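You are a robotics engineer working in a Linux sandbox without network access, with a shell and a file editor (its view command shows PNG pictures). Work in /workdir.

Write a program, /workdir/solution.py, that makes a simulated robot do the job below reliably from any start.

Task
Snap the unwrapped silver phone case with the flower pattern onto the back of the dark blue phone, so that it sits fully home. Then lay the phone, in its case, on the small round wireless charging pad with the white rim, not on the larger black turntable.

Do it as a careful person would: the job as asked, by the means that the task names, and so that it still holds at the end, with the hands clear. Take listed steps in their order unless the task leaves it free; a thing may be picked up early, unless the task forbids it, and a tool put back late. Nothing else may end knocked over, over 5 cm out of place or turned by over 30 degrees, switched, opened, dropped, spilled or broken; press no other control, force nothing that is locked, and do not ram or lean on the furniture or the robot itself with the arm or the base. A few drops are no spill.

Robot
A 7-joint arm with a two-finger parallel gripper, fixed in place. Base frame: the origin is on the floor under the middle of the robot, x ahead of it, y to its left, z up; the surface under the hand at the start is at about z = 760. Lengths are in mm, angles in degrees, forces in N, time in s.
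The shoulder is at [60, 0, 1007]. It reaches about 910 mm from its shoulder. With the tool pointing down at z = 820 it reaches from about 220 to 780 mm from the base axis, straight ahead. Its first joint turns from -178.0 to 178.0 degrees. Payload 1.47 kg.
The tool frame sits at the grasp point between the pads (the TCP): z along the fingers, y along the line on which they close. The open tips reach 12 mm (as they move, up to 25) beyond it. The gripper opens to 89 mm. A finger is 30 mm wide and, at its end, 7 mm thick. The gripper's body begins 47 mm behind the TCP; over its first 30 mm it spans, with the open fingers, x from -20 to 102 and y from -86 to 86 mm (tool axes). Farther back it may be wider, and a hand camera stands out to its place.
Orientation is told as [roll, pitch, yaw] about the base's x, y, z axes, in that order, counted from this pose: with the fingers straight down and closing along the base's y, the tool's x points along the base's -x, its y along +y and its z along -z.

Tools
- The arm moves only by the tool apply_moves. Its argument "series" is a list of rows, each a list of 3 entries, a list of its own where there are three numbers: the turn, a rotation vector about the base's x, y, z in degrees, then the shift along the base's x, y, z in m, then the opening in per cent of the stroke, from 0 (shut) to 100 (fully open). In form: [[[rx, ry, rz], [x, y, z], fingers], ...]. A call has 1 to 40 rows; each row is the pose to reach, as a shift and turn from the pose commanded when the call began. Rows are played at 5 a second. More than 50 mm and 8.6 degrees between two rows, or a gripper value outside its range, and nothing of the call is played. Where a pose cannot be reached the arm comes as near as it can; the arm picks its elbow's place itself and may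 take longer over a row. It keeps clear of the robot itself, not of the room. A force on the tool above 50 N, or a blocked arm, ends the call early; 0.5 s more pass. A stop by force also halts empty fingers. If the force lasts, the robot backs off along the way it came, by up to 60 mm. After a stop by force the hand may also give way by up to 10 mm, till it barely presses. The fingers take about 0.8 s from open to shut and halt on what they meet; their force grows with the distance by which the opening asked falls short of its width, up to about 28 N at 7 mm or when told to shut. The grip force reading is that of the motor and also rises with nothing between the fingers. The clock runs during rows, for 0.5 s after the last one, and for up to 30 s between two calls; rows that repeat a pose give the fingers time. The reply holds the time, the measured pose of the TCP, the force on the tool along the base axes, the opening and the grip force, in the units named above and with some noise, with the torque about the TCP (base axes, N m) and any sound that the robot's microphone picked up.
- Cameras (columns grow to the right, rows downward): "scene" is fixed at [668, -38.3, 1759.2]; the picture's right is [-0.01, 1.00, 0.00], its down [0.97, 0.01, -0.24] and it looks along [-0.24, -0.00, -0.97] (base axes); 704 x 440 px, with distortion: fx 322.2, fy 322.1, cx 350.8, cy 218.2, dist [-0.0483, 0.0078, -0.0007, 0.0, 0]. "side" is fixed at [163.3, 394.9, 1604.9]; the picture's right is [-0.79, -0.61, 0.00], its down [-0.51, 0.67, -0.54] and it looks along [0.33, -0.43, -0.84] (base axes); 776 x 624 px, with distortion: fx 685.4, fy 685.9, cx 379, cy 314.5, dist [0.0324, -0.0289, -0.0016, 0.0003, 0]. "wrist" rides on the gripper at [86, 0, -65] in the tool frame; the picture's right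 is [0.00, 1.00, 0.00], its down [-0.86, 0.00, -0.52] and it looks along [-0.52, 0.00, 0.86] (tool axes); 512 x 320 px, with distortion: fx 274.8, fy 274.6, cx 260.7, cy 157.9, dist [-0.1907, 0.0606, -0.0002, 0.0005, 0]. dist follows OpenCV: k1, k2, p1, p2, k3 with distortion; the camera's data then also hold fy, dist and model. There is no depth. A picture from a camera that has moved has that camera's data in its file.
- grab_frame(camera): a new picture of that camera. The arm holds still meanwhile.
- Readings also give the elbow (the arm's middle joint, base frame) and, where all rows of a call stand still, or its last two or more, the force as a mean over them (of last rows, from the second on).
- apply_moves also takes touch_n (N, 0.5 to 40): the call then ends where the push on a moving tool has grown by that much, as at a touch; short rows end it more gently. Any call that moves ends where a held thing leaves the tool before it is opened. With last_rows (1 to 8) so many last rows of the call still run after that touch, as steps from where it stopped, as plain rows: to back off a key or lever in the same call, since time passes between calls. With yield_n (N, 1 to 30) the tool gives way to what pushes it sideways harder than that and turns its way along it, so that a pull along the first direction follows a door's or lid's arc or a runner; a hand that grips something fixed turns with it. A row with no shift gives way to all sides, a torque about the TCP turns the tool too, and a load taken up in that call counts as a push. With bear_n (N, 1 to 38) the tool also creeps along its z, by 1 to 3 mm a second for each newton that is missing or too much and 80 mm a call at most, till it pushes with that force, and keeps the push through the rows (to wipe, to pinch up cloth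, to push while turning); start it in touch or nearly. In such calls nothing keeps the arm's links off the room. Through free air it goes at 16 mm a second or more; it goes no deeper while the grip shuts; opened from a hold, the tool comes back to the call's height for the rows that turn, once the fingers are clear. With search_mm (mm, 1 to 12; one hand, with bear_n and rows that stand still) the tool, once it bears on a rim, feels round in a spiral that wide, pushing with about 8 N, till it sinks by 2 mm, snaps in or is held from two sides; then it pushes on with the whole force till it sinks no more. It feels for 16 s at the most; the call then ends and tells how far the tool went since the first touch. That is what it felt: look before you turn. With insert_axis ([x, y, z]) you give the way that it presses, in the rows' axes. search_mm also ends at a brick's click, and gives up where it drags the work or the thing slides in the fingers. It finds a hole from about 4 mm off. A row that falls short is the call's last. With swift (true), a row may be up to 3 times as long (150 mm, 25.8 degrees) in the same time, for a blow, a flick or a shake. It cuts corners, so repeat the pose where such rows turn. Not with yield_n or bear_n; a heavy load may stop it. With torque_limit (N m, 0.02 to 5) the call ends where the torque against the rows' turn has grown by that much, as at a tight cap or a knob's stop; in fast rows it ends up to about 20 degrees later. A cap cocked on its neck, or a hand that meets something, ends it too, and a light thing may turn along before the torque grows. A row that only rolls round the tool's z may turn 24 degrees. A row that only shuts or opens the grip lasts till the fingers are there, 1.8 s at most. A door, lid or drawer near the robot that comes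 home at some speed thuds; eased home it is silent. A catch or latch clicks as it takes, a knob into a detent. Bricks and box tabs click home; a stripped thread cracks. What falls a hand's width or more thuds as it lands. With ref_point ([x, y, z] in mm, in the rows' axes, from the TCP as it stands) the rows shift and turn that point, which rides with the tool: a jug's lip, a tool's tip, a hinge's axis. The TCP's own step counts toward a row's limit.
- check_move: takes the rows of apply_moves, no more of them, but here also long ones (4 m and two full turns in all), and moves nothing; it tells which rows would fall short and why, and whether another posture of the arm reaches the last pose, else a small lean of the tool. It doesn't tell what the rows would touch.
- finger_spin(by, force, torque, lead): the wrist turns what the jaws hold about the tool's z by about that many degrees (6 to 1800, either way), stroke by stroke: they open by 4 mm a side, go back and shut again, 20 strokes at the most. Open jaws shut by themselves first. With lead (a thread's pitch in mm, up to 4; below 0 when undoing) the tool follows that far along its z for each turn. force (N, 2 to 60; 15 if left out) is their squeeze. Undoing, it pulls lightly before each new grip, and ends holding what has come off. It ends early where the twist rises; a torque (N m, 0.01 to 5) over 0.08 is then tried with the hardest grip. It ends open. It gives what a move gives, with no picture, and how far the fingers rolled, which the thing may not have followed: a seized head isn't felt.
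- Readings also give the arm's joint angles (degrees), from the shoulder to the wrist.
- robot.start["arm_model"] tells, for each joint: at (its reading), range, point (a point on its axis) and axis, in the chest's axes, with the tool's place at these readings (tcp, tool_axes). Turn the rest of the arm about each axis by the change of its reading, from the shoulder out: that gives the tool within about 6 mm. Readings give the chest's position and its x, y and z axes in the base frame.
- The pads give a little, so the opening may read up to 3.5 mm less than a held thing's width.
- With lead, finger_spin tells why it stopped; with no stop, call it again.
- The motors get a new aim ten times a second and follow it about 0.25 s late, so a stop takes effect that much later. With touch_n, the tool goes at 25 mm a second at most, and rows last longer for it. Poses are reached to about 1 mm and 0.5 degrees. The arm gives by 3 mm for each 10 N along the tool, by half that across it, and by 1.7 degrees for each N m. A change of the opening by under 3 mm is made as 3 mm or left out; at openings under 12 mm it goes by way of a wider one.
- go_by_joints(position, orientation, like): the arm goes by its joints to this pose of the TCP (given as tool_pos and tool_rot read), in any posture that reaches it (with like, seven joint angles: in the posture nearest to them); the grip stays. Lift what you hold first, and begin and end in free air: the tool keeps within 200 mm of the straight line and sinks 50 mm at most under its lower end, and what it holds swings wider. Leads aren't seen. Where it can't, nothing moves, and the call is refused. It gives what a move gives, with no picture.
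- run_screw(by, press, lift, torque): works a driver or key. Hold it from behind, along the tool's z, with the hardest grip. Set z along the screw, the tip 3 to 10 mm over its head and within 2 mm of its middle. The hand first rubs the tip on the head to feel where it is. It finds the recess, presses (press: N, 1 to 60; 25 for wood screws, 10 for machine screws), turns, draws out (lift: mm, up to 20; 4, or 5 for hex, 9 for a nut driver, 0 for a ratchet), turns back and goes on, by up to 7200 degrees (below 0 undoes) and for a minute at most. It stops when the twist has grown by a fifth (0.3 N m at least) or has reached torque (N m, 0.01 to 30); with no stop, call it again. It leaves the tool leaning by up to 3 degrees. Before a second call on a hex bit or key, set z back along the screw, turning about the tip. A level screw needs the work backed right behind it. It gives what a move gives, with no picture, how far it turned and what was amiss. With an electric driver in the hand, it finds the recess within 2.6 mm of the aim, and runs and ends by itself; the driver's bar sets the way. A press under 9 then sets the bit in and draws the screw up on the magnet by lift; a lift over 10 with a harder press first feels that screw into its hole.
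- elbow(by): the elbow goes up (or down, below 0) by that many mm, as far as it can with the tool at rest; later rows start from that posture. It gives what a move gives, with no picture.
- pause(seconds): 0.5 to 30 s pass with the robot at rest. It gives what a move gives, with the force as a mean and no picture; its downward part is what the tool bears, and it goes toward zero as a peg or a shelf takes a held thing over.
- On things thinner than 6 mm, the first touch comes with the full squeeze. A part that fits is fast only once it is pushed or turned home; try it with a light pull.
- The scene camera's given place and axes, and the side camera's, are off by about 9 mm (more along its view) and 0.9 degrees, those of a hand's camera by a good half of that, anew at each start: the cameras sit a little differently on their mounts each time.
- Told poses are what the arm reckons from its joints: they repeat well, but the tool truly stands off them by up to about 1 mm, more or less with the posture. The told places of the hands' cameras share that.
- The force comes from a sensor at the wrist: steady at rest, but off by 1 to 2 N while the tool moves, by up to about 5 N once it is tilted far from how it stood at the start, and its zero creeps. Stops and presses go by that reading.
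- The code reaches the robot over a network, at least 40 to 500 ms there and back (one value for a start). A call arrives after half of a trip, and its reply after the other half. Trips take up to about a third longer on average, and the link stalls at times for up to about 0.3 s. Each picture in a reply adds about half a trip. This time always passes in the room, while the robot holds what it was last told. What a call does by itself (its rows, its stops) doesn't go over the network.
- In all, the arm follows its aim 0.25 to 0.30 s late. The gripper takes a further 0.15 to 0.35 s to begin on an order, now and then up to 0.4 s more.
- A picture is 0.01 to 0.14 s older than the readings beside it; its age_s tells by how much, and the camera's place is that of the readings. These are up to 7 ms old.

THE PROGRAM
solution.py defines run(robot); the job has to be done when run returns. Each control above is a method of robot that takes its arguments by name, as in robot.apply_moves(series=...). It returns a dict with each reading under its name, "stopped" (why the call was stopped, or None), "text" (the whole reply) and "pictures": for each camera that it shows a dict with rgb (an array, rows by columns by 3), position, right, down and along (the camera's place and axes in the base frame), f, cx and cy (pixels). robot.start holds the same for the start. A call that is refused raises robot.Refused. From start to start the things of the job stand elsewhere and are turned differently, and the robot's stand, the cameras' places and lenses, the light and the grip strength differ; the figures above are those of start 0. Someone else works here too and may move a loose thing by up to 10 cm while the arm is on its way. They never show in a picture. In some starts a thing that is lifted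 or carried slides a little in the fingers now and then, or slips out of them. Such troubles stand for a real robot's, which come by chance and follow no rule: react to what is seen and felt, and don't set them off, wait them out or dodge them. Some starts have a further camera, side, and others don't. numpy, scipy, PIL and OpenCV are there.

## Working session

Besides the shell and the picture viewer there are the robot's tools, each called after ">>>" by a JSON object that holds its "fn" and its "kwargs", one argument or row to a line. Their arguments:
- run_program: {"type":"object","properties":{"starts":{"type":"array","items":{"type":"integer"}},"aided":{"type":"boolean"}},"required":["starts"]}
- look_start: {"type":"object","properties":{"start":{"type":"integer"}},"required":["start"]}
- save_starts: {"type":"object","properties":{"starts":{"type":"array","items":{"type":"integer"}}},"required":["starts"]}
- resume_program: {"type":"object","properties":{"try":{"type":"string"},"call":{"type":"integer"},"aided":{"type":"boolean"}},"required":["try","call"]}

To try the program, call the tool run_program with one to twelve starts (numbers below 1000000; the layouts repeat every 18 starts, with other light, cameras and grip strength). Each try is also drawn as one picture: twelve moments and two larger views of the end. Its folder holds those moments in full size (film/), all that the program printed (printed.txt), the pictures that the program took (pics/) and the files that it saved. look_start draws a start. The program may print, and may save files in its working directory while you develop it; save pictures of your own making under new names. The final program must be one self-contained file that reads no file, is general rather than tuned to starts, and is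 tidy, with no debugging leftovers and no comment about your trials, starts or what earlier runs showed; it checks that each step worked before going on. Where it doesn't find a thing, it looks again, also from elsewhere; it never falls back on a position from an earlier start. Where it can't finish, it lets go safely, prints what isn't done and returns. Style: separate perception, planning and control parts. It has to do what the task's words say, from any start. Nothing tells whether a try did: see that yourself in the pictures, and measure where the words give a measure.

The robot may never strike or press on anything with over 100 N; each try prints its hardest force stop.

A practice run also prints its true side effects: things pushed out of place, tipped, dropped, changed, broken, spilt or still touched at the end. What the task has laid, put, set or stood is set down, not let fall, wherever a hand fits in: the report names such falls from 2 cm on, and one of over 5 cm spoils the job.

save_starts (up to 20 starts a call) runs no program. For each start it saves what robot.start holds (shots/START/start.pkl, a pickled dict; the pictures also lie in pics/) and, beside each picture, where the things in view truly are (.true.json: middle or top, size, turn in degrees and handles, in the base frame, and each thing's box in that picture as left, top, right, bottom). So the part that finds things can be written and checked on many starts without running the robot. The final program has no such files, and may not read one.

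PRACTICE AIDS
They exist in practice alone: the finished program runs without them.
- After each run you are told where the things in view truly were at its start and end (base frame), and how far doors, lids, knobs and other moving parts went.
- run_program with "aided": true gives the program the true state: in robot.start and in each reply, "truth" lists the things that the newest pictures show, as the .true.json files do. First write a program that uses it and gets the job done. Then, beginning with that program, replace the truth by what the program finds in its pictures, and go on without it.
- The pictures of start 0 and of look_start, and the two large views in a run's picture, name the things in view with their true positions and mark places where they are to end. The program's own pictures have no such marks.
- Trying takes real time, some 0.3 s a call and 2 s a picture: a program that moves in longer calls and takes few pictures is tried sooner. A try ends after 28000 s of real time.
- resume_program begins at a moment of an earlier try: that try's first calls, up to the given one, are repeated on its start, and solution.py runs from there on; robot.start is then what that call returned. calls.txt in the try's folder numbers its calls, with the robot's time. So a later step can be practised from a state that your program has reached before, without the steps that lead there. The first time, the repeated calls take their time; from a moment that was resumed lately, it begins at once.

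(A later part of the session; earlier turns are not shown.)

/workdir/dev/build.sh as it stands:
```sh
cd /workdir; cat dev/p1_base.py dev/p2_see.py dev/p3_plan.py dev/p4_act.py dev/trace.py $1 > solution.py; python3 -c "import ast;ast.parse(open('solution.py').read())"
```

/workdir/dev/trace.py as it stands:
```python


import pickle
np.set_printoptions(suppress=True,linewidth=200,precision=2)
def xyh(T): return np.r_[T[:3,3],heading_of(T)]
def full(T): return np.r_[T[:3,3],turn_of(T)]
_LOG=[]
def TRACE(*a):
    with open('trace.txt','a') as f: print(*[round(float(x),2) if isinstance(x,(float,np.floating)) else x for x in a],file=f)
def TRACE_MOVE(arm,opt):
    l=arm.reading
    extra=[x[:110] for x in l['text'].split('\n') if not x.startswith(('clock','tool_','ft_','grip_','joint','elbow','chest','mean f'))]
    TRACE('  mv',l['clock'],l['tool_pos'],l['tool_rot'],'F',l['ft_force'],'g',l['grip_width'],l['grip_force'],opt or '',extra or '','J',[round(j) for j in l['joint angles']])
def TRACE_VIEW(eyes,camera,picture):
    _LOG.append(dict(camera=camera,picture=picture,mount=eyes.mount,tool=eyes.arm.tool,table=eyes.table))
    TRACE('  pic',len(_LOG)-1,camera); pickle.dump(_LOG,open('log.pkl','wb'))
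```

>>> {"fn": "resume_program", "kwargs": {
  "try": "019_start14",
  "call": 36
}}

```text
start 14: the program ran to its end; ended at 220 s after 110 calls; force stops 0; side effects: none; picture: runs/023_start14/film.png
truly, at the start (base frame, mm): phone middle [331.0, 248.0, 765.0], turned 49.0 degrees; charging pad top [800.0, 130.0, 769.0], turned -90.0 degrees; spray pump middle [525.0, -285.0, 891.0], slid to -0.0 (shut 0.0, open 6.0); microfibre cloth middle [544.0, -102.0, 761.0], its own corners [[468.0, -36.0, 761.0], [479.0, -174.0, 761.0], [616.0, -167.0, 761.0], [605.0, -30.0, 761.0]], 100% lying open; screen cleaner spray middle [525.0, -285.0, 819.0], turned -90.0 degrees; printer 7 key middle [666.0, -208.0, 813.0], slid to -0.0 (shut 0.0, open 2.0); silver flower phone case middle [370.0, 100.0, 766.0], turned -90.0 degrees; printer 8 key middle [666.0, -236.0, 813.0], slid to -0.0 (shut 0.0, open 2.0); turntable power key middle [682.0, -45.0, 776.0], slid to -0.0 (shut 0.0, open 2.0); printer 4 key middle [691.0, -208.0, 813.0], slid to -0.0 (shut 0.0, open 2.0); printer 9 key middle [666.0, -264.0, 813.0], slid to -0.0 (shut 0.0, open 2.0); printer 5 key middle [691.0, -236.0, 813.0], slid to -0.0 (shut 0.0, open 2.0); printer 1 key middle [716.0, -208.0, 813.0], slid to -0.0 (shut 0.0, open 2.0); printer print key middle [666.0, -292.0, 813.0], slid to -0.0 (shut 0.0, open 2.0); printer 6 key middle [691.0, -264.0, 813.0], slid to -0.0 (shut 0.0, open 2.0); printer 2 key middle [716.0, -236.0, 813.0], slid to -0.0 (shut 0.0, open 2.0)
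truly, at the end (base frame, mm): phone middle [800.0, 131.0, 774.0], turned 99.0 degrees; charging pad top [800.0, 130.0, 769.0], turned -90.0 degrees; silver flower phone case middle [800.0, 131.0, 775.0], turned 99.0 degrees; wireless charging pad middle [800.0, 130.0, 764.0], turned -90.0 degrees; wireless charging pad cord middle [916.0, 132.0, 786.0]; wireless charging pad plug middle [954.0, 130.0, 880.0], turned -90.0 degrees; turntable platter middle [760.0, -45.0, 796.0], turned to -0.0 degrees (shut 0.0, open 360.0); display turntable middle [760.0, -45.0, 775.0], turned -90.0 degrees; display turntable cord middle [911.0, -42.0, 785.0]; display turntable plug middle [954.0, -45.0, 880.0], turned -90.0 degrees; clear argyle phone case middle [875.0, 409.0, 766.0], turned -88.0 degrees; empty case bag middle [869.0, 407.0, 760.0]; printer 1 key middle [716.0, -208.0, 813.0], slid to -0.0 (shut 0.0, open 2.0); red flower phone case middle [716.0, 458.0, 767.0], turned -84.0 degrees; microfibre cloth middle [544.0, -102.0, 761.0], its own corners [[468.0, -36.0, 761.0], [479.0, -174.0, 761.0], [616.0, -167.0, 761.0], [605.0, -30.0, 761.0]], 100% lying open; red flower case bag middle [713.0, 457.0, 767.0]
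truly, parts that move: spray pump slides from 0 (shut) to 6 (open) mm: -0 at the start, -0 to -0 on the way, -0 at the end; printer 7 key slides from 0 (shut) to 2 (open) mm: -0 at the start, -0 to -0 on the way, -0 at the end; printer 8 key slides from 0 (shut) to 2 (open) mm: -0 at the start, -0 to -0 on the way, -0 at the end; turntable power key slides from 0 (shut) to 2 (open) mm: -0 at the start, -0 to -0 on the way, -0 at the end; printer 4 key slides from 0 (shut) to 2 (open) mm: -0 at the start, -0 to -0 on the way, -0 at the end; printer 9 key slides from 0 (shut) to 2 (open) mm: -0 at the start, -0 to -0 on the way, -0 at the end; printer 5 key slides from 0 (shut) to 2 (open) mm: -0 at the start, -0 to -0 on the way, -0 at the end; printer 1 key slides from 0 (shut) to 2 (open) mm: -0 at the start, -0 to -0 on the way, -0 at the end
True
```

```bash
cd /workdir && d=$(ls runs | tail -1); grep -v '^spot\|^flash\|^hover\|^check\|^  pic\|^down' runs/$d/trace.txt | grep -v '^  mv' | cut -c1-100; grep 'left the' runs/$d/trace.txt | cut -c1-120
```

```text
case [305.45 219.65 778.28  -2.65  -5.66 139.97]
load [0.0, -0.1, -0.1] [0.03, 0.01, 0.01]
held [-0.47  0.04  0.19  0.12  0.13  0.03] 23 86.0
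load [-0.1, 0.1, -1.9] [-0.01, 0.0, 0.0]
held [-0.37 -0.16 -0.26  0.06  0.03 -0.07] 23 86.0
lowered 10.94
held [ 0.15 -0.24  0.54 -0.45  0.57  0.15] 24 86.0
load [-0.2, 0.2, -1.3] [0.01, -0.03, 0.02]
held [ 0.33  0.4   0.23  0.02 -0.03  0.1 ] 22 86.0
lowered 11.2
held [-0.03  0.    0.06 -0.77 -0.3   0.29] 21 85.5
load [0.1, 0.1, -0.4] [-0.01, 0.01, 0.0]
held [-0.33  0.43  0.23 -0.07  0.02  0.15] 24 85.5
lowered 0.29
case [ 369.65  100.49  772.32   -0.01    0.57 -178.72]
phone 0.66 [312.05 229.81 769.35 140.49] 1.0 True
load [-0.2, -0.1, 0.1] [0.02, -0.02, 0.01]
load [0.1, 0.2, 0.1] [-0.01, 0.01, 0.01]
held [ 0.13 -1.02  0.03  0.37 -0.11  0.18] 25 86.0
held [ 0.14 -0.22 -0.2   0.05 -0.02 -0.06] 25 86.0
lowered 0.71
case [311.01 229.22 772.7    0.15   0.89 140.43]
pressed 1
case [312.8  230.66 771.79   0.13   0.82 140.21]
pad 0.4 [799.05 131.72 769.35   0.  ]
lean 12 True
load [0.1, 0.5, -0.3] [-0.08, 0.01, -0.02]
held [ 0.21 -0.62 -0.05 -0.28 -0.06  0.06] 24 85.5
load [0.0, 0.6, -2.3] [-0.1, -0.01, -0.02]
held [-0.15  0.55 -0.03  0.13 -0.41 -0.08] 22 85.5
held [-0.27 -0.47  0.37  0.11  0.29  0.19] 21 85.5
held [ 0.13  0.71 -0.5  -0.19 -0.08 -0.03] 22 85.5
lowered -0.14
case [ 799.15  131.89  780.88   -0.19   -0.03 -169.87]
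```

```bash
cd /workdir && sh dev/build.sh
```

```text
(no output)
```

>>> {"fn": "run_program", "kwargs": {
  "starts": [200,201,202,203,204,205,206,207,208,209,210,211]
}}

```text
start 200: the program ran to its end; ended at 144 s after 83 calls; force stops 0; side effects: none; picture: runs/024_start200/film.png
truly, at the start (base frame, mm): phone middle [620.0, 64.0, 765.0], turned 29.0 degrees; charging pad top [850.0, 80.0, 769.0], turned -90.0 degrees; silver flower phone case middle [420.0, 50.0, 766.0], turned -90.0 degrees; microfibre cloth middle [594.0, -152.0, 761.0], its own corners [[518.0, -86.0, 761.0], [529.0, -224.0, 761.0], [666.0, -217.0, 761.0], [655.0, -80.0, 761.0]], 100% lying open; spray pump middle [575.0, -335.0, 891.0], slid to -0.0 (shut 0.0, open 6.0); turntable power key middle [732.0, -95.0, 776.0], slid to -0.0 (shut 0.0, open 2.0); screen cleaner spray middle [575.0, -335.0, 819.0], turned -90.0 degrees; printer 7 key middle [716.0, -258.0, 813.0], slid to -0.0 (shut 0.0, open 2.0); printer 4 key middle [741.0, -258.0, 813.0], slid to -0.0 (shut 0.0, open 2.0); printer 8 key middle [716.0, -286.0, 813.0], slid to -0.0 (shut 0.0, open 2.0); turntable platter middle [810.0, -95.0, 796.0], turned to -0.0 degrees (shut 0.0, open 360.0); printer 5 key middle [741.0, -286.0, 813.0], slid to -0.0 (shut 0.0, open 2.0); printer 1 key middle [766.0, -258.0, 813.0], slid to -0.0 (shut 0.0, open 2.0); printer 9 key middle [716.0, -314.0, 813.0], slid to -0.0 (shut 0.0, open 2.0); display turntable middle [810.0, -95.0, 775.0], turned -90.0 degrees; printer 2 key middle [766.0, -286.0, 813.0], slid to -0.0 (shut 0.0, open 2.0)
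truly, at the end (base frame, mm): phone middle [851.0, 80.0, 774.0], turned 96.0 degrees; charging pad top [850.0, 80.0, 769.0], turned -90.0 degrees; silver flower phone case middle [851.0, 80.0, 775.0], turned 96.0 degrees; wireless charging pad middle [850.0, 80.0, 764.0], turned -90.0 degrees; turntable platter middle [810.0, -95.0, 796.0], turned to -0.0 degrees (shut 0.0, open 360.0); wireless charging pad plug middle [1004.0, 80.0, 880.0], turned -90.0 degrees; wireless charging pad cord middle [966.0, 82.0, 786.0]; display turntable middle [810.0, -95.0, 775.0], turned -90.0 degrees; turntable power key middle [732.0, -95.0, 776.0], slid to -0.0 (shut 0.0, open 2.0); display turntable plug middle [1004.0, -95.0, 880.0], turned -90.0 degrees; display turntable cord middle [961.0, -92.0, 785.0]; microfibre cloth middle [594.0, -152.0, 761.0], its own corners [[518.0, -86.0, 761.0], [529.0, -224.0, 761.0], [666.0, -217.0, 761.0], [655.0, -80.0, 761.0]], 100% lying open; clear argyle phone case middle [925.0, 359.0, 766.0], turned -88.0 degrees; empty case bag middle [919.0, 357.0, 760.0]; printer 1 key middle [766.0, -258.0, 813.0], slid to -0.0 (shut 0.0, open 2.0); printer 4 key middle [741.0, -258.0, 813.0], slid to -0.0 (shut 0.0, open 2.0)
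truly, parts that move: spray pump slides from 0 (shut) to 6 (open) mm: -0 at the start, -0 to -0 on the way, -0 at the end; turntable power key slides from 0 (shut) to 2 (open) mm: -0 at the start, -0 to -0 on the way, -0 at the end; printer 7 key slides from 0 (shut) to 2 (open) mm: -0 at the start, -0 to -0 on the way, -0 at the end; printer 4 key slides from 0 (shut) to 2 (open) mm: -0 at the start, -0 to -0 on the way, -0 at the end; printer 8 key slides from 0 (shut) to 2 (open) mm: -0 at the start, -0 to -0 on the way, -0 at the end; turntable platter turns from 0 (shut) to 360 (open) degrees: -0 at the start, -0 to -0 on the way, -0 at the end; printer 5 key slides from 0 (shut) to 2 (open) mm: -0 at the start, -0 to -0 on the way, -0 at the end; printer 1 key slides from 0 (shut) to 2 (open) mm: -0 at the start, -0 to -0 on the way, -0 at the end
Done: the case is snapped on and the phone lies on the charging pad.

start 201: the program ran to its end; ended at 144 s after 87 calls; force stops 0; side effects: none; picture: runs/024_start201/film.png
truly, at the start (base frame, mm): phone middle [266.0, 351.0, 765.0], turned 152.0 degrees; charging pad top [800.0, 80.0, 769.0], turned -90.0 degrees; silver flower phone case middle [370.0, 50.0, 766.0], turned -90.0 degrees; red flower phone case middle [716.0, 408.0, 767.0], turned -84.0 degrees; red flower case bag middle [713.0, 407.0, 767.0]
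truly, at the end (base frame, mm): phone middle [801.0, 80.0, 774.0], turned 96.0 degrees; charging pad top [800.0, 80.0, 769.0], turned -90.0 degrees; silver flower phone case middle [801.0, 80.0, 775.0], turned 96.0 degrees; wireless charging pad middle [800.0, 80.0, 764.0], turned -90.0 degrees; wireless charging pad plug middle [954.0, 80.0, 880.0], turned -90.0 degrees; wireless charging pad cord middle [916.0, 82.0, 786.0]; turntable platter middle [760.0, -95.0, 796.0], turned to -0.0 degrees (shut 0.0, open 360.0); display turntable middle [760.0, -95.0, 775.0], turned -90.0 degrees; display turntable plug middle [954.0, -95.0, 880.0], turned -90.0 degrees; display turntable cord middle [911.0, -92.0, 785.0]; clear argyle phone case middle [875.0, 359.0, 766.0], turned -88.0 degrees; empty case bag middle [869.0, 357.0, 760.0]; microfibre cloth middle [544.0, -152.0, 761.0], its own corners [[468.0, -86.0, 761.0], [479.0, -224.0, 761.0], [616.0, -217.0, 761.0], [605.0, -80.0, 761.0]], 100% lying open; printer 1 key middle [716.0, -258.0, 813.0], slid to -0.0 (shut 0.0, open 2.0); printer 4 key middle [691.0, -258.0, 813.0], slid to -0.0 (shut 0.0, open 2.0); red flower phone case middle [716.0, 408.0, 767.0], turned -84.0 degrees
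truly, parts that move: turntable power key slides from 0 (shut) to 2 (open) mm: -0 at the start, -0 to -0 on the way, -0 at the end; spray pump slides from 0 (shut) to 6 (open) mm: -0 at the start, -0 to -0 on the way, -0 at the end; turntable platter turns from 0 (shut) to 360 (open) degrees: -0 at the start, -0 to -0 on the way, -0 at the end; printer 7 key slides from 0 (shut) to 2 (open) mm: -0 at the start, -0 to -0 on the way, -0 at the end; printer 4 key slides from 0 (shut) to 2 (open) mm: -0 at the start, -0 to -0 on the way, -0 at the end; printer 8 key slides from 0 (shut) to 2 (open) mm: -0 at the start, -0 to -0 on the way, -0 at the end; phone power key slides from 0 (shut) to 1 (open) mm: -0 at the start, -0 to -0 on the way, -0 at the end; printer 1 key slides from 0 (shut) to 2 (open) mm: -0 at the start, -0 to -0 on the way, -0 at the end
Done: the case is snapped on and the phone lies on the charging pad.

start 202: the program ran to its end; ended at 120 s after 87 calls; force stops 0; side effects: none; picture: runs/024_start202/film.png
truly, at the start (base frame, mm): phone middle [617.0, 224.0, 765.0], turned -120.0 degrees; charging pad top [800.0, 30.0, 769.0], turned -90.0 degrees; silver flower phone case middle [370.0, 0.0, 766.0], turned -90.0 degrees; microfibre cloth middle [544.0, -202.0, 761.0], its own corners [[468.0, -136.0, 761.0], [479.0, -274.0, 761.0], [616.0, -267.0, 761.0], [605.0, -130.0, 761.0]], 100% lying open; turntable power key middle [682.0, -145.0, 776.0], slid to -0.0 (shut 0.0, open 2.0); turntable platter middle [760.0, -145.0, 796.0], turned to -0.0 degrees (shut 0.0, open 360.0); display turntable middle [760.0, -145.0, 775.0], turned -90.0 degrees; wireless charging pad middle [800.0, 30.0, 764.0], turned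 -90.0 degrees; spray pump middle [525.0, -385.0, 891.0], slid to -0.0 (shut 0.0, open 6.0); printer 7 key middle [666.0, -308.0, 813.0], slid to -0.0 (shut 0.0, open 2.0); printer 4 key middle [691.0, -308.0, 813.0], slid to -0.0 (shut 0.0, open 2.0)
truly, at the end (base frame, mm): phone middle [800.0, 31.0, 774.0], turned -88.0 degrees; charging pad top [800.0, 30.0, 769.0], turned -90.0 degrees; silver flower phone case middle [800.0, 31.0, 775.0], turned -88.0 degrees; wireless charging pad middle [800.0, 30.0, 764.0], turned -90.0 degrees; wireless charging pad plug middle [954.0, 30.0, 880.0], turned -90.0 degrees; wireless charging pad cord middle [916.0, 32.0, 786.0]; turntable platter middle [760.0, -145.0, 796.0], turned to -0.0 degrees (shut 0.0, open 360.0); display turntable middle [760.0, -145.0, 775.0], turned -90.0 degrees; turntable power key middle [682.0, -145.0, 776.0], slid to -0.0 (shut 0.0, open 2.0); display turntable plug middle [954.0, -145.0, 880.0], turned -90.0 degrees; display turntable cord middle [911.0, -142.0, 785.0]; clear argyle phone case middle [875.0, 309.0, 766.0], turned -88.0 degrees; empty case bag middle [869.0, 307.0, 760.0]; microfibre cloth middle [544.0, -202.0, 761.0], its own corners [[468.0, -136.0, 761.0], [479.0, -274.0, 761.0], [616.0, -267.0, 761.0], [605.0, -130.0, 761.0]], 100% lying open; printer 1 key middle [716.0, -308.0, 813.0], slid to -0.0 (shut 0.0, open 2.0); printer 4 key middle [691.0, -308.0, 813.0], slid to -0.0 (shut 0.0, open 2.0)
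truly, parts that move: turntable power key slides from 0 (shut) to 2 (open) mm: -0 at the start, -0 to -0 on the way, -0 at the end; turntable platter turns from 0 (shut) to 360 (open) degrees: -0 at the start, -0 to -0 on the way, -0 at the end; spray pump slides from 0 (shut) to 6 (open) mm: -0 at the start, -0 to -0 on the way, -0 at the end; printer 7 key slides from 0 (shut) to 2 (open) mm: -0 at the start, -0 to -0 on the way, -0 at the end; printer 4 key slides from 0 (shut) to 2 (open) mm: -0 at the start, -0 to -0 on the way, -0 at the end; printer 8 key slides from 0 (shut) to 2 (open) mm: -0 at the start, -0 to -0 on the way, -0 at the end; printer 1 key slides from 0 (shut) to 2 (open) mm: -0 at the start, -0 to -0 on the way, -0 at the end; printer 5 key slides from 0 (shut) to 2 (open) mm: -0 at the start, -0 to -0 on the way, -0 at the end
Done: the case is snapped on and the phone lies on the charging pad.

start 203: the program ran to its end; ended at 130 s after 78 calls; force stops 0; side effects: none; picture: runs/024_start203/film.png
truly, at the start (base frame, mm): phone middle [324.0, 191.0, 765.0], turned 174.0 degrees; charging pad top [850.0, 80.0, 769.0], turned -90.0 degrees; silver flower phone case middle [420.0, 50.0, 766.0], turned -90.0 degrees; microfibre cloth middle [594.0, -152.0, 761.0], its own corners [[518.0, -86.0, 761.0], [529.0, -224.0, 761.0], [666.0, -217.0, 761.0], [655.0, -80.0, 761.0]], 100% lying open; turntable power key middle [732.0, -95.0, 776.0], slid to -0.0 (shut 0.0, open 2.0); spray pump middle [575.0, -335.0, 891.0], slid to -0.0 (shut 0.0, open 6.0); turntable platter middle [810.0, -95.0, 796.0], turned to -0.0 degrees (shut 0.0, open 360.0); printer 7 key middle [716.0, -258.0, 813.0], slid to -0.0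 (shut 0.0, open 2.0); screen cleaner spray middle [575.0, -335.0, 819.0], turned -90.0 degrees; display turntable middle [810.0, -95.0, 775.0], turned -90.0 degrees; printer 4 key middle [741.0, -258.0, 813.0], slid to -0.0 (shut 0.0, open 2.0); printer 8 key middle [716.0, -286.0, 813.0], slid to -0.0 (shut 0.0, open 2.0); printer 1 key middle [766.0, -258.0, 813.0], slid to -0.0 (shut 0.0, open 2.0); printer 5 key middle [741.0, -286.0, 813.0], slid to -0.0 (shut 0.0, open 2.0); printer 9 key middle [716.0, -314.0, 813.0], slid to -0.0 (shut 0.0, open 2.0); wireless charging pad middle [850.0, 80.0, 764.0], turned -90.0 degrees
truly, at the end (base frame, mm): phone middle [850.0, 79.0, 774.0], turned 96.0 degrees; charging pad top [850.0, 80.0, 769.0], turned -90.0 degrees; silver flower phone case middle [850.0, 79.0, 775.0], turned 96.0 degrees; wireless charging pad middle [850.0, 80.0, 764.0], turned -90.0 degrees; turntable platter middle [810.0, -95.0, 796.0], turned to -0.0 degrees (shut 0.0, open 360.0); wireless charging pad plug middle [1004.0, 80.0, 880.0], turned -90.0 degrees; wireless charging pad cord middle [966.0, 82.0, 786.0]; display turntable middle [810.0, -95.0, 775.0], turned -90.0 degrees; turntable power key middle [732.0, -95.0, 776.0], slid to -0.0 (shut 0.0, open 2.0); display turntable plug middle [1004.0, -95.0, 880.0], turned -90.0 degrees; display turntable cord middle [961.0, -92.0, 785.0]; microfibre cloth middle [594.0, -152.0, 761.0], its own corners [[518.0, -86.0, 761.0], [529.0, -224.0, 761.0], [666.0, -217.0, 761.0], [655.0, -80.0, 761.0]], 100% lying open; clear argyle phone case middle [925.0, 359.0, 766.0], turned -88.0 degrees; empty case bag middle [919.0, 357.0, 760.0]; printer 1 key middle [766.0, -258.0, 813.0], slid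 to -0.0 (shut 0.0, open 2.0); printer 4 key middle [741.0, -258.0, 813.0], slid to -0.0 (shut 0.0, open 2.0)
truly, parts that move: turntable power key slides from 0 (shut) to 2 (open) mm: -0 at the start, -0 to -0 on the way, -0 at the end; spray pump slides from 0 (shut) to 6 (open) mm: -0 at the start, -0 to -0 on the way, -0 at the end; turntable platter turns from 0 (shut) to 360 (open) degrees: -0 at the start, -0 to -0 on the way, -0 at the end; printer 7 key slides from 0 (shut) to 2 (open) mm: -0 at the start, -0 to -0 on the way, -0 at the end; printer 4 key slides from 0 (shut) to 2 (open) mm: -0 at the start, -0 to -0 on the way, -0 at the end; printer 8 key slides from 0 (shut) to 2 (open) mm: -0 at the start, -0 to -0 on the way, -0 at the end; printer 1 key slides from 0 (shut) to 2 (open) mm: -0 at the start, -0 to -0 on the way, -0 at the end; printer 5 key slides from 0 (shut) to 2 (open) mm: -0 at the start, -0 to -0 on the way, -0 at the end
Done: the case is snapped on and the phone lies on the charging pad.

start 204: the program ran to its end; ended at 175 s after 113 calls; force stops 0; side effects: none; picture: runs/024_start204/film.png
truly, at the start (base frame, mm): phone middle [285.0, 310.0, 765.0], turned -120.0 degrees; charging pad top [800.0, 80.0, 769.0], turned -90.0 degrees; silver flower phone case middle [370.0, 50.0, 766.0], turned -90.0 degrees; microfibre cloth middle [544.0, -152.0, 761.0], its own corners [[468.0, -86.0, 761.0], [479.0, -224.0, 761.0], [616.0, -217.0, 761.0], [605.0, -80.0, 761.0]], 100% lying open; spray pump middle [525.0, -335.0, 891.0], slid to -0.0 (shut 0.0, open 6.0); turntable power key middle [682.0, -95.0, 776.0], slid to -0.0 (shut 0.0, open 2.0); screen cleaner spray middle [525.0, -335.0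, 819.0], turned -90.0 degrees; printer 7 key middle [666.0, -258.0, 813.0], slid to -0.0 (shut 0.0, open 2.0); printer 4 key middle [691.0, -258.0, 813.0], slid to -0.0 (shut 0.0, open 2.0); printer 8 key middle [666.0, -286.0, 813.0], slid to -0.0 (shut 0.0, open 2.0); turntable platter middle [760.0, -95.0, 796.0], turned to -0.0 degrees (shut 0.0, open 360.0); printer 5 key middle [691.0, -286.0, 813.0], slid to -0.0 (shut 0.0, open 2.0); printer 1 key middle [716.0, -258.0, 813.0], slid to -0.0 (shut 0.0, open 2.0); display turntable middle [760.0, -95.0, 775.0], turned -90.0 degrees; printer 9 key middle [666.0, -314.0, 813.0], slid to -0.0 (shut 0.0, open 2.0); printer 2 key middle [716.0, -286.0, 813.0], slid to -0.0 (shut 0.0, open 2.0)
truly, at the end (base frame, mm): phone middle [800.0, 77.0, 774.0], turned -83.0 degrees; charging pad top [800.0, 80.0, 769.0], turned -90.0 degrees; silver flower phone case middle [800.0, 77.0, 775.0], turned -83.0 degrees; wireless charging pad middle [800.0, 80.0, 764.0], turned -90.0 degrees; phone power key middle [838.0, 122.0, 773.0], slid to -0.0 (shut 0.0, open 1.0); wireless charging pad plug middle [954.0, 80.0, 880.0], turned -90.0 degrees; turntable platter middle [760.0, -95.0, 796.0], turned to -0.0 degrees (shut 0.0, open 360.0); wireless charging pad cord middle [916.0, 82.0, 786.0]; display turntable middle [760.0, -95.0, 775.0], turned -90.0 degrees; display turntable plug middle [954.0, -95.0, 880.0], turned -90.0 degrees; display turntable cord middle [911.0, -92.0, 785.0]; clear argyle phone case middle [875.0, 359.0, 766.0], turned -88.0 degrees; empty case bag middle [869.0, 357.0, 760.0]; microfibre cloth middle [544.0, -152.0, 761.0], its own corners [[468.0, -86.0, 761.0], [479.0, -224.0, 761.0], [616.0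, -217.0, 761.0], [605.0, -80.0, 761.0]], 100% lying open; printer 1 key middle [716.0, -258.0, 813.0], slid to -0.0 (shut 0.0, open 2.0); printer 4 key middle [691.0, -258.0, 813.0], slid to -0.0 (shut 0.0, open 2.0)
truly, parts that move: spray pump slides from 0 (shut) to 6 (open) mm: -0 at the start, -0 to -0 on the way, -0 at the end; turntable power key slides from 0 (shut) to 2 (open) mm: -0 at the start, -0 to -0 on the way, -0 at the end; printer 7 key slides from 0 (shut) to 2 (open) mm: -0 at the start, -0 to -0 on the way, -0 at the end; printer 4 key slides from 0 (shut) to 2 (open) mm: -0 at the start, -0 to -0 on the way, -0 at the end; printer 8 key slides from 0 (shut) to 2 (open) mm: -0 at the start, -0 to -0 on the way, -0 at the end; turntable platter turns from 0 (shut) to 360 (open) degrees: -0 at the start, -0 to -0 on the way, -0 at the end; printer 5 key slides from 0 (shut) to 2 (open) mm: -0 at the start, -0 to -0 on the way, -0 at the end; printer 1 key slides from 0 (shut) to 2 (open) mm: -0 at the start, -0 to -0 on the way, -0 at the end
Setback: the case has slid in the fingers.
Done: the case is snapped on and the phone lies on the charging pad.

start 205: the program ran to its end; ended at 123 s after 89 calls; force stops 0; side effects: none; picture: runs/024_start205/film.png
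truly, at the start (base frame, mm): phone middle [347.0, 281.0, 765.0], turned -78.0 degrees; charging pad top [800.0, 80.0, 769.0], turned -90.0 degrees; spray pump middle [525.0, -335.0, 891.0], slid to -0.0 (shut 0.0, open 6.0); microfibre cloth middle [544.0, -152.0, 761.0], its own corners [[468.0, -86.0, 761.0], [479.0, -224.0, 761.0], [616.0, -217.0, 761.0], [605.0, -80.0, 761.0]], 100% lying open; screen cleaner spray middle [525.0, -335.0, 819.0], turned -90.0 degrees; silver flower phone case middle [370.0, 50.0, 766.0], turned -90.0 degrees; printer 7 key middle [666.0, -258.0, 813.0], slid to -0.0 (shut 0.0, open 2.0); turntable power key middle [682.0, -95.0, 776.0], slid to -0.0 (shut 0.0, open 2.0); printer 8 key middle [666.0, -286.0, 813.0], slid to -0.0 (shut 0.0, open 2.0); printer 4 key middle [691.0, -258.0, 813.0], slid to -0.0 (shut 0.0, open 2.0); printer 9 key middle [666.0, -314.0, 813.0], slid to -0.0 (shut 0.0, open 2.0); printer 5 key middle [691.0, -286.0, 813.0], slid to -0.0 (shut 0.0, open 2.0); printer 1 key middle [716.0, -258.0, 813.0], slid to -0.0 (shut 0.0, open 2.0); printer print key middle [666.0, -342.0, 813.0], slid to -0.0 (shut 0.0, open 2.0); printer 6 key middle [691.0, -314.0, 813.0], slid to -0.0 (shut 0.0, open 2.0); printer 2 key middle [716.0, -286.0, 813.0], slid to -0.0 (shut 0.0, open 2.0)
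truly, at the end (base frame, mm): phone middle [799.0, 80.0, 774.0], turned -85.0 degrees; charging pad top [800.0, 80.0, 769.0], turned -90.0 degrees; silver flower phone case middle [799.0, 80.0, 775.0], turned -85.0 degrees; wireless charging pad middle [800.0, 80.0, 764.0], turned -90.0 degrees; phone power key middle [839.0, 124.0, 773.0], slid to -0.0 (shut 0.0, open 1.0); wireless charging pad plug middle [954.0, 80.0, 880.0], turned -90.0 degrees; turntable platter middle [760.0, -95.0, 796.0], turned to -0.0 degrees (shut 0.0, open 360.0); wireless charging pad cord middle [916.0, 82.0, 786.0]; display turntable middle [760.0, -95.0, 775.0], turned -90.0 degrees; turntable power key middle [682.0, -95.0, 776.0], slid to -0.0 (shut 0.0, open 2.0); display turntable plug middle [954.0, -95.0, 880.0], turned -90.0 degrees; display turntable cord middle [911.0, -92.0, 785.0]; clear argyle phone case middle [875.0, 359.0, 766.0], turned -88.0 degrees; empty case bag middle [869.0, 357.0, 760.0]; microfibre cloth middle [544.0, -152.0, 761.0], its own corners [[468.0, -86.0, 761.0], [479.0, -224.0, 761.0], [616.0, -217.0, 761.0], [605.0, -80.0, 761.0]], 100% lying open; printer 1 key middle [716.0, -258.0, 813.0], slid to -0.0 (shut 0.0, open 2.0)
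truly, parts that move: spray pump slides from 0 (shut) to 6 (open) mm: -0 at the start, -0 to -0 on the way, -0 at the end; printer 7 key slides from 0 (shut) to 2 (open) mm: -0 at the start, -0 to -0 on the way, -0 at the end; turntable power key slides from 0 (shut) to 2 (open) mm: -0 at the start, -0 to -0 on the way, -0 at the end; printer 8 key slides from 0 (shut) to 2 (open) mm: -0 at the start, -0 to -0 on the way, -0 at the end; printer 4 key slides from 0 (shut) to 2 (open) mm: -0 at the start, -0 to -0 on the way, -0 at the end; printer 9 key slides from 0 (shut) to 2 (open) mm: -0 at the start, -0 to -0 on the way, -0 at the end; printer 5 key slides from 0 (shut) to 2 (open) mm: -0 at the start, -0 to -0 on the way, -0 at the end; printer 1 key slides from 0 (shut) to 2 (open) mm: -0 at the start, -0 to -0 on the way, -0 at the end
Done: the case is snapped on and the phone lies on the charging pad.

start 206: the program ran to its end; ended at 119 s after 90 calls; force stops 0; side effects: none; picture: runs/024_start206/film.png
truly, at the start (base frame, mm): phone middle [536.0, 96.0, 765.0], turned 81.0 degrees; charging pad top [800.0, 130.0, 769.0], turned -90.0 degrees; silver flower phone case middle [370.0, 100.0, 766.0], turned -90.0 degrees
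truly, at the end (base frame, mm): phone middle [800.0, 131.0, 774.0], turned 100.0 degrees; charging pad top [800.0, 130.0, 769.0], turned -90.0 degrees; silver flower phone case middle [800.0, 131.0, 775.0], turned 100.0 degrees; wireless charging pad middle [800.0, 130.0, 764.0], turned -90.0 degrees; wireless charging pad plug middle [954.0, 130.0, 880.0], turned -90.0 degrees; turntable platter middle [760.0, -45.0, 796.0], turned to -0.0 degrees (shut 0.0, open 360.0); wireless charging pad cord middle [916.0, 132.0, 786.0]; display turntable middle [760.0, -45.0, 775.0], turned -90.0 degrees; turntable power key middle [682.0, -45.0, 776.0], slid to -0.0 (shut 0.0, open 2.0); display turntable plug middle [954.0, -45.0, 880.0], turned -90.0 degrees; display turntable cord middle [911.0, -42.0, 785.0]; clear argyle phone case middle [875.0, 409.0, 766.0], turned -88.0 degrees; empty case bag middle [869.0, 407.0, 760.0]; microfibre cloth middle [544.0, -102.0, 761.0], its own corners [[468.0, -36.0, 761.0], [479.0, -173.0, 761.0], [616.0, -167.0, 761.0], [605.0, -30.0, 761.0]], 100% lying open; printer 1 key middle [716.0, -208.0, 813.0], slid to -0.0 (shut 0.0, open 2.0); printer 4 key middle [691.0, -208.0, 813.0], slid to -0.0 (shut 0.0, open 2.0)
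truly, parts that move: turntable power key slides from 0 (shut) to 2 (open) mm: -0 at the start, -0 to -0 on the way, -0 at the end; spray pump slides from 0 (shut) to 6 (open) mm: -0 at the start, -0 to -0 on the way, -0 at the end; turntable platter turns from 0 (shut) to 360 (open) degrees: -0 at the start, -0 to -0 on the way, -0 at the end; printer 7 key slides from 0 (shut) to 2 (open) mm: -0 at the start, -0 to -0 on the way, -0 at the end; printer 4 key slides from 0 (shut) to 2 (open) mm: -0 at the start, -0 to -0 on the way, -0 at the end; printer 8 key slides from 0 (shut) to 2 (open) mm: -0 at the start, -0 to -0 on the way, -0 at the end; phone power key slides from 0 (shut) to 1 (open) mm: -0 at the start, -0 to -0 on the way, -0 at the end; volume up key slides from 0 (shut) to 1 (open) mm: -0 at the start, -0 to -0 on the way, -0 at the end
Done: the case is snapped on and the phone lies on the charging pad.

start 207: the program ran to its end; ended at 257 s after 174 calls; force stops 0; side effects: none; picture: runs/024_start207/film.png
truly, at the start (base frame, mm): phone middle [379.0, 343.0, 765.0], turned 63.0 degrees; charging pad top [800.0, 130.0, 769.0], turned -90.0 degrees; silver flower phone case middle [370.0, 100.0, 766.0], turned -90.0 degrees; microfibre cloth middle [544.0, -102.0, 761.0], its own corners [[468.0, -36.0, 761.0], [479.0, -173.0, 761.0], [616.0, -167.0, 761.0], [605.0, -30.0, 761.0]], 100% lying open; turntable power key middle [682.0, -45.0, 776.0], slid to -0.0 (shut 0.0, open 2.0)
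truly, at the end (base frame, mm): phone middle [800.0, 130.0, 774.0], turned 100.0 degrees; charging pad top [800.0, 130.0, 769.0], turned -90.0 degrees; silver flower phone case middle [800.0, 130.0, 775.0], turned 100.0 degrees; wireless charging pad middle [800.0, 130.0, 764.0], turned -90.0 degrees; wireless charging pad plug middle [954.0, 130.0, 880.0], turned -90.0 degrees; turntable platter middle [760.0, -45.0, 796.0], turned to -0.0 degrees (shut 0.0, open 360.0); wireless charging pad cord middle [915.0, 132.0, 786.0]; display turntable middle [760.0, -45.0, 775.0], turned -90.0 degrees; display turntable plug middle [954.0, -45.0, 880.0], turned -90.0 degrees; display turntable cord middle [911.0, -42.0, 785.0]; clear argyle phone case middle [875.0, 409.0, 766.0], turned -88.0 degrees; empty case bag middle [869.0, 407.0, 760.0]; microfibre cloth middle [544.0, -102.0, 761.0], its own corners [[468.0, -36.0, 761.0], [479.0, -173.0, 761.0], [616.0, -167.0, 761.0], [605.0, -30.0, 761.0]], 100% lying open; red flower phone case middle [715.0, 458.0, 767.0], turned -84.0 degrees; red flower case bag middle [713.0, 458.0, 767.0]; printer lid middle [794.0, -250.0, 831.0], turned to -0.0 degrees (shut 0.0, open 100.0)
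truly, parts that move: turntable power key slides from 0 (shut) to 2 (open) mm: -0 at the start, -0 to -0 on the way, -0 at the end; turntable platter turns from 0 (shut) to 360 (open) degrees: -0 at the start, -0 to -0 on the way, -0 at the end; printer 7 key slides from 0 (shut) to 2 (open) mm: -0 at the start, -0 to -0 on the way, -0 at the end; printer 4 key slides from 0 (shut) to 2 (open) mm: -0 at the start, -0 to -0 on the way, -0 at the end; printer 8 key slides from 0 (shut) to 2 (open) mm: -0 at the start, -0 to -0 on the way, -0 at the end; phone power key slides from 0 (shut) to 1 (open) mm: -0 at the start, -0 to -0 on the way, -0 at the end; printer 1 key slides from 0 (shut) to 2 (open) mm: -0 at the start, -0 to -0 on the way, -0 at the end; printer 5 key slides from 0 (shut) to 2 (open) mm: -0 at the start, -0 to -0 on the way, -0 at the end
Setback: the case has slid in the fingers.
Setback: the phone does not come up with the case.
Setback: stopped in row 5: the held thing left the tool; the commanded pose is now the measured one.
Done: the case is snapped on and the phone lies on the charging pad.

start 208: the program ran to its end; ended at 149 s after 91 calls; force stops 0; side effects: none; picture: runs/024_start208/film.png
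truly, at the start (base frame, mm): phone middle [437.0, 328.0, 765.0], turned -123.0 degrees; charging pad top [800.0, 80.0, 769.0], turned -90.0 degrees; silver flower phone case middle [370.0, 50.0, 766.0], turned -90.0 degrees; volume up key middle [451.0, 271.0, 764.0], slid to -0.0 (shut 0.0, open 1.0); microfibre cloth middle [544.0, -152.0, 761.0], its own corners [[468.0, -86.0, 761.0], [479.0, -224.0, 761.0], [616.0, -217.0, 761.0], [605.0, -80.0, 761.0]], 100% lying open; volume down key middle [441.0, 277.0, 764.0], slid to -0.0 (shut 0.0, open 1.0); turntable power key middle [682.0, -95.0, 776.0], slid to -0.0 (shut 0.0, open 2.0); turntable platter middle [760.0, -95.0, 796.0], turned to -0.0 degrees (shut 0.0, open 360.0); display turntable middle [760.0, -95.0, 775.0], turned -90.0 degrees; printer 7 key middle [666.0, -258.0, 813.0], slid to -0.0 (shut 0.0, open 2.0); wireless charging pad middle [800.0, 80.0, 764.0], turned -90.0 degrees; printer 4 key middle [691.0, -258.0, 813.0], slid to -0.0 (shut 0.0, open 2.0); screen cleaner spray middle [525.0, -335.0, 819.0], turned -90.0 degrees; printer 8 key middle [666.0, -286.0, 813.0], slid to -0.0 (shut 0.0, open 2.0); printer 1 key middle [716.0, -258.0, 813.0], slid to -0.0 (shut 0.0, open 2.0)
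truly, at the end (base frame, mm): phone middle [799.0, 79.0, 774.0], turned -84.0 degrees; charging pad top [800.0, 80.0, 769.0], turned -90.0 degrees; silver flower phone case middle [799.0, 79.0, 775.0], turned -84.0 degrees; wireless charging pad middle [800.0, 80.0, 764.0], turned -90.0 degrees; wireless charging pad plug middle [954.0, 80.0, 880.0], turned -90.0 degrees; turntable platter middle [760.0, -95.0, 796.0], turned to -0.0 degrees (shut 0.0, open 360.0); wireless charging pad cord middle [916.0, 82.0, 786.0]; display turntable middle [760.0, -95.0, 775.0], turned -90.0 degrees; turntable power key middle [682.0, -95.0, 776.0], slid to -0.0 (shut 0.0, open 2.0); display turntable plug middle [954.0, -95.0, 880.0], turned -90.0 degrees; display turntable cord middle [911.0, -92.0, 785.0]; clear argyle phone case middle [875.0, 359.0, 766.0], turned -88.0 degrees; empty case bag middle [869.0, 357.0, 760.0]; microfibre cloth middle [544.0, -152.0, 761.0], its own corners [[468.0, -86.0, 761.0], [479.0, -224.0, 761.0], [616.0, -217.0, 761.0], [605.0, -80.0, 761.0]], 100% lying open; printer 1 key middle [716.0, -258.0, 813.0], slid to -0.0 (shut 0.0, open 2.0); printer 4 key middle [691.0, -258.0, 813.0], slid to -0.0 (shut 0.0, open 2.0)
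truly, parts that move: volume up key slides from 0 (shut) to 1 (open) mm: -0 at the start, -0 to -0 on the way, -0 at the end; volume down key slides from 0 (shut) to 1 (open) mm: -0 at the start, -0 to -0 on the way, -0 at the end; turntable power key slides from 0 (shut) to 2 (open) mm: -0 at the start, -0 to -0 on the way, -0 at the end; turntable platter turns from 0 (shut) to 360 (open) degrees: -0 at the start, -0 to -0 on the way, -0 at the end; printer 7 key slides from 0 (shut) to 2 (open) mm: -0 at the start, -0 to -0 on the way, -0 at the end; printer 4 key slides from 0 (shut) to 2 (open) mm: -0 at the start, -0 to -0 on the way, -0 at the end; printer 8 key slides from 0 (shut) to 2 (open) mm: -0 at the start, -0 to -0 on the way, -0 at the end; printer 1 key slides from 0 (shut) to 2 (open) mm: -0 at the start, -0 to -0 on the way, -0 at the end
Done: the case is snapped on and the phone lies on the charging pad.

start 209: the program ran to its end; ended at 133 s after 88 calls; force stops 0; side effects: none; picture: runs/024_start209/film.png
truly, at the start (base frame, mm): phone middle [249.0, 246.0, 765.0], turned -172.0 degrees; charging pad top [800.0, 30.0, 769.0], turned -90.0 degrees; silver flower phone case middle [370.0, 0.0, 766.0], turned -90.0 degrees
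truly, at the end (base frame, mm): phone middle [801.0, 31.0, 774.0], turned 93.0 degrees; charging pad top [800.0, 30.0, 769.0], turned -90.0 degrees; silver flower phone case middle [801.0, 31.0, 775.0], turned 93.0 degrees; wireless charging pad middle [800.0, 30.0, 764.0], turned -90.0 degrees; wireless charging pad plug middle [954.0, 30.0, 880.0], turned -90.0 degrees; wireless charging pad cord middle [916.0, 32.0, 786.0]; turntable platter middle [760.0, -145.0, 796.0], turned to -0.0 degrees (shut 0.0, open 360.0); display turntable middle [760.0, -145.0, 775.0], turned -90.0 degrees; display turntable plug middle [954.0, -145.0, 880.0], turned -90.0 degrees; display turntable cord middle [911.0, -142.0, 785.0]; clear argyle phone case middle [875.0, 309.0, 766.0], turned -88.0 degrees; empty case bag middle [869.0, 307.0, 760.0]; microfibre cloth middle [544.0, -202.0, 761.0], its own corners [[468.0, -136.0, 761.0], [479.0, -274.0, 761.0], [616.0, -267.0, 761.0], [605.0, -130.0, 761.0]], 100% lying open; printer 1 key middle [716.0, -308.0, 813.0], slid to -0.0 (shut 0.0, open 2.0); red flower phone case middle [716.0, 358.0, 767.0], turned -84.0 degrees; printer 4 key middle [691.0, -308.0, 813.0], slid to -0.0 (shut 0.0, open 2.0)
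truly, parts that move: turntable power key slides from 0 (shut) to 2 (open) mm: -0 at the start, -0 to -0 on the way, -0 at the end; spray pump slides from 0 (shut) to 6 (open) mm: -0 at the start, -0 to -0 on the way, -0 at the end; turntable platter turns from 0 (shut) to 360 (open) degrees: -0 at the start, -0 to -0 on the way, -0 at the end; printer 7 key slides from 0 (shut) to 2 (open) mm: -0 at the start, -0 to -0 on the way, -0 at the end; printer 4 key slides from 0 (shut) to 2 (open) mm: -0 at the start, -0 to -0 on the way, -0 at the end; printer 8 key slides from 0 (shut) to 2 (open) mm: -0 at the start, -0 to -0 on the way, -0 at the end; phone power key slides from 0 (shut) to 1 (open) mm: -0 at the start, -0 to -0 on the way, -0 at the end; printer 1 key slides from 0 (shut) to 2 (open) mm: -0 at the start, -0 to -0 on the way, -0 at the end
Done: the case is snapped on and the phone lies on the charging pad.

start 210: the program ran to its end; ended at 156 s after 85 calls; force stops 0; side effects: none; picture: runs/024_start210/film.png
truly, at the start (base frame, mm): phone middle [507.0, 261.0, 765.0], turned 49.0 degrees; charging pad top [800.0, 80.0, 769.0], turned -90.0 degrees; silver flower phone case middle [370.0, 50.0, 766.0], turned -90.0 degrees; microfibre cloth middle [544.0, -152.0, 761.0], its own corners [[468.0, -86.0, 761.0], [479.0, -224.0, 761.0], [616.0, -217.0, 761.0], [605.0, -80.0, 761.0]], 100% lying open; turntable power key middle [682.0, -95.0, 776.0], slid to -0.0 (shut 0.0, open 2.0); turntable platter middle [760.0, -95.0, 796.0], turned to -0.0 degrees (shut 0.0, open 360.0); printer 7 key middle [666.0, -258.0, 813.0], slid to -0.0 (shut 0.0, open 2.0); screen cleaner spray middle [525.0, -335.0, 819.0],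 turned -90.0 degrees; display turntable middle [760.0, -95.0, 775.0], turned -90.0 degrees; printer 4 key middle [691.0, -258.0, 813.0], slid to -0.0 (shut 0.0, open 2.0); printer 8 key middle [666.0, -286.0, 813.0], slid to -0.0 (shut 0.0, open 2.0); printer 1 key middle [716.0, -258.0, 813.0], slid to -0.0 (shut 0.0, open 2.0); printer 5 key middle [691.0, -286.0, 813.0], slid to -0.0 (shut 0.0, open 2.0)
truly, at the end (base frame, mm): phone middle [801.0, 81.0, 774.0], turned 96.0 degrees; charging pad top [800.0, 80.0, 769.0], turned -90.0 degrees; silver flower phone case middle [801.0, 81.0, 775.0], turned 96.0 degrees; wireless charging pad middle [800.0, 80.0, 764.0], turned -90.0 degrees; wireless charging pad plug middle [954.0, 80.0, 880.0], turned -90.0 degrees; wireless charging pad cord middle [916.0, 82.0, 786.0]; turntable platter middle [760.0, -95.0, 796.0], turned to -0.0 degrees (shut 0.0, open 360.0); display turntable middle [760.0, -95.0, 775.0], turned -90.0 degrees; display turntable plug middle [954.0, -95.0, 880.0], turned -90.0 degrees; display turntable cord middle [911.0, -92.0, 785.0]; clear argyle phone case middle [875.0, 359.0, 766.0], turned -88.0 degrees; empty case bag middle [869.0, 357.0, 760.0]; microfibre cloth middle [544.0, -152.0, 761.0], its own corners [[468.0, -86.0, 761.0], [479.0, -224.0, 761.0], [616.0, -217.0, 761.0], [605.0, -80.0, 761.0]], 100% lying open; red flower phone case middle [716.0, 408.0, 767.0], turned -84.0 degrees; red flower case bag middle [713.0, 407.0, 767.0]; printer lid middle [794.0, -300.0, 831.0], turned to -0.0 degrees (shut 0.0, open 100.0)
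truly, parts that move: turntable power key slides from 0 (shut) to 2 (open) mm: -0 at the start, -0 to -0 on the way, -0 at the end; turntable platter turns from 0 (shut) to 360 (open) degrees: -0 at the start, -0 to -0 on the way, -0 at the end; printer 7 key slides from 0 (shut) to 2 (open) mm: -0 at the start, -0 to -0 on the way, -0 at the end; printer 4 key slides from 0 (shut) to 2 (open) mm: -0 at the start, -0 to -0 on the way, -0 at the end; printer 8 key slides from 0 (shut) to 2 (open) mm: -0 at the start, -0 to -0 on the way, -0 at the end; printer 1 key slides from 0 (shut) to 2 (open) mm: -0 at the start, -0 to -0 on the way, -0 at the end; printer 5 key slides from 0 (shut) to 2 (open) mm: -0 at the start, -0 to -0 on the way, -0 at the end; printer 2 key slides from 0 (shut) to 2 (open) mm: -0 at the start, -0 to -0 on the way, -0 at the end
Done: the case is snapped on and the phone lies on the charging pad.

start 211: the program ran to its end; ended at 139 s after 80 calls; force stops 0; side effects: none; picture: runs/024_start211/film.png
truly, at the start (base frame, mm): phone middle [311.0, 400.0, 765.0], turned -164.0 degrees; charging pad top [800.0, 80.0, 769.0], turned -90.0 degrees; silver flower phone case middle [370.0, 50.0, 766.0], turned -90.0 degrees; microfibre cloth middle [544.0, -152.0, 761.0], its own corners [[468.0, -86.0, 761.0], [479.0, -224.0, 761.0], [616.0, -217.0, 761.0], [605.0, -80.0, 761.0]], 100% lying open; spray pump middle [525.0, -335.0, 891.0], slid to -0.0 (shut 0.0, open 6.0); turntable power key middle [682.0, -95.0, 776.0], slid to -0.0 (shut 0.0, open 2.0); printer 7 key middle [666.0, -258.0, 813.0], slid to -0.0 (shut 0.0, open 2.0); screen cleaner spray middle [525.0, -335.0, 819.0], turned -90.0 degrees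; turntable platter middle [760.0, -95.0, 796.0], turned to -0.0 degrees (shut 0.0, open 360.0); printer 4 key middle [691.0, -258.0, 813.0], slid to -0.0 (shut 0.0, open 2.0); printer 8 key middle [666.0, -286.0, 813.0], slid to -0.0 (shut 0.0, open 2.0); display turntable middle [760.0, -95.0, 775.0], turned -90.0 degrees; printer 1 key middle [716.0, -258.0, 813.0], slid to -0.0 (shut 0.0, open 2.0); printer 5 key middle [691.0, -286.0, 813.0], slid to -0.0 (shut 0.0, open 2.0); printer 9 key middle [666.0, -314.0, 813.0], slid to -0.0 (shut 0.0, open 2.0); printer 2 key middle [716.0, -286.0, 813.0], slid to -0.0 (shut 0.0, open 2.0)
truly, at the end (base frame, mm): phone middle [801.0, 80.0, 774.0], turned 96.0 degrees; charging pad top [800.0, 80.0, 769.0], turned -90.0 degrees; silver flower phone case middle [801.0, 80.0, 775.0], turned 96.0 degrees; wireless charging pad middle [800.0, 80.0, 764.0], turned -90.0 degrees; wireless charging pad plug middle [954.0, 80.0, 880.0], turned -90.0 degrees; wireless charging pad cord middle [916.0, 82.0, 786.0]; turntable platter middle [760.0, -95.0, 796.0], turned to -0.0 degrees (shut 0.0, open 360.0); display turntable middle [760.0, -95.0, 775.0], turned -90.0 degrees; turntable power key middle [682.0, -95.0, 776.0], slid to -0.0 (shut 0.0, open 2.0); display turntable plug middle [954.0, -95.0, 880.0], turned -90.0 degrees; display turntable cord middle [911.0, -92.0, 785.0]; clear argyle phone case middle [875.0, 359.0, 766.0], turned -88.0 degrees; empty case bag middle [869.0, 357.0, 760.0]; microfibre cloth middle [544.0, -152.0, 761.0], its own corners [[468.0, -86.0, 761.0], [479.0, -224.0, 761.0], [616.0, -217.0, 761.0], [605.0, -80.0, 761.0]], 100% lying open; printer 1 key middle [716.0, -258.0, 813.0],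 slid to -0.0 (shut 0.0, open 2.0); printer 4 key middle [691.0, -258.0, 813.0], slid to -0.0 (shut 0.0, open 2.0)
truly, parts that move: spray pump slides from 0 (shut) to 6 (open) mm: -0 at the start, -0 to -0 on the way, -0 at the end; turntable power key slides from 0 (shut) to 2 (open) mm: -0 at the start, -0 to -0 on the way, -0 at the end; printer 7 key slides from 0 (shut) to 2 (open) mm: -0 at the start, -0 to -0 on the way, -0 at the end; turntable platter turns from 0 (shut) to 360 (open) degrees: -0 at the start, -0 to -0 on the way, -0 at the end; printer 4 key slides from 0 (shut) to 2 (open) mm: -0 at the start, -0 to -0 on the way, -0 at the end; printer 8 key slides from 0 (shut) to 2 (open) mm: -0 at the start, -0 to -0 on the way, -0 at the end; printer 1 key slides from 0 (shut) to 2 (open) mm: -0 at the start, -0 to -0 on the way, -0 at the end; printer 5 key slides from 0 (shut) to 2 (open) mm: -0 at the start, -0 to -0 on the way, -0 at the end
Done: the case is snapped on and the phone lies on the charging pad.
```

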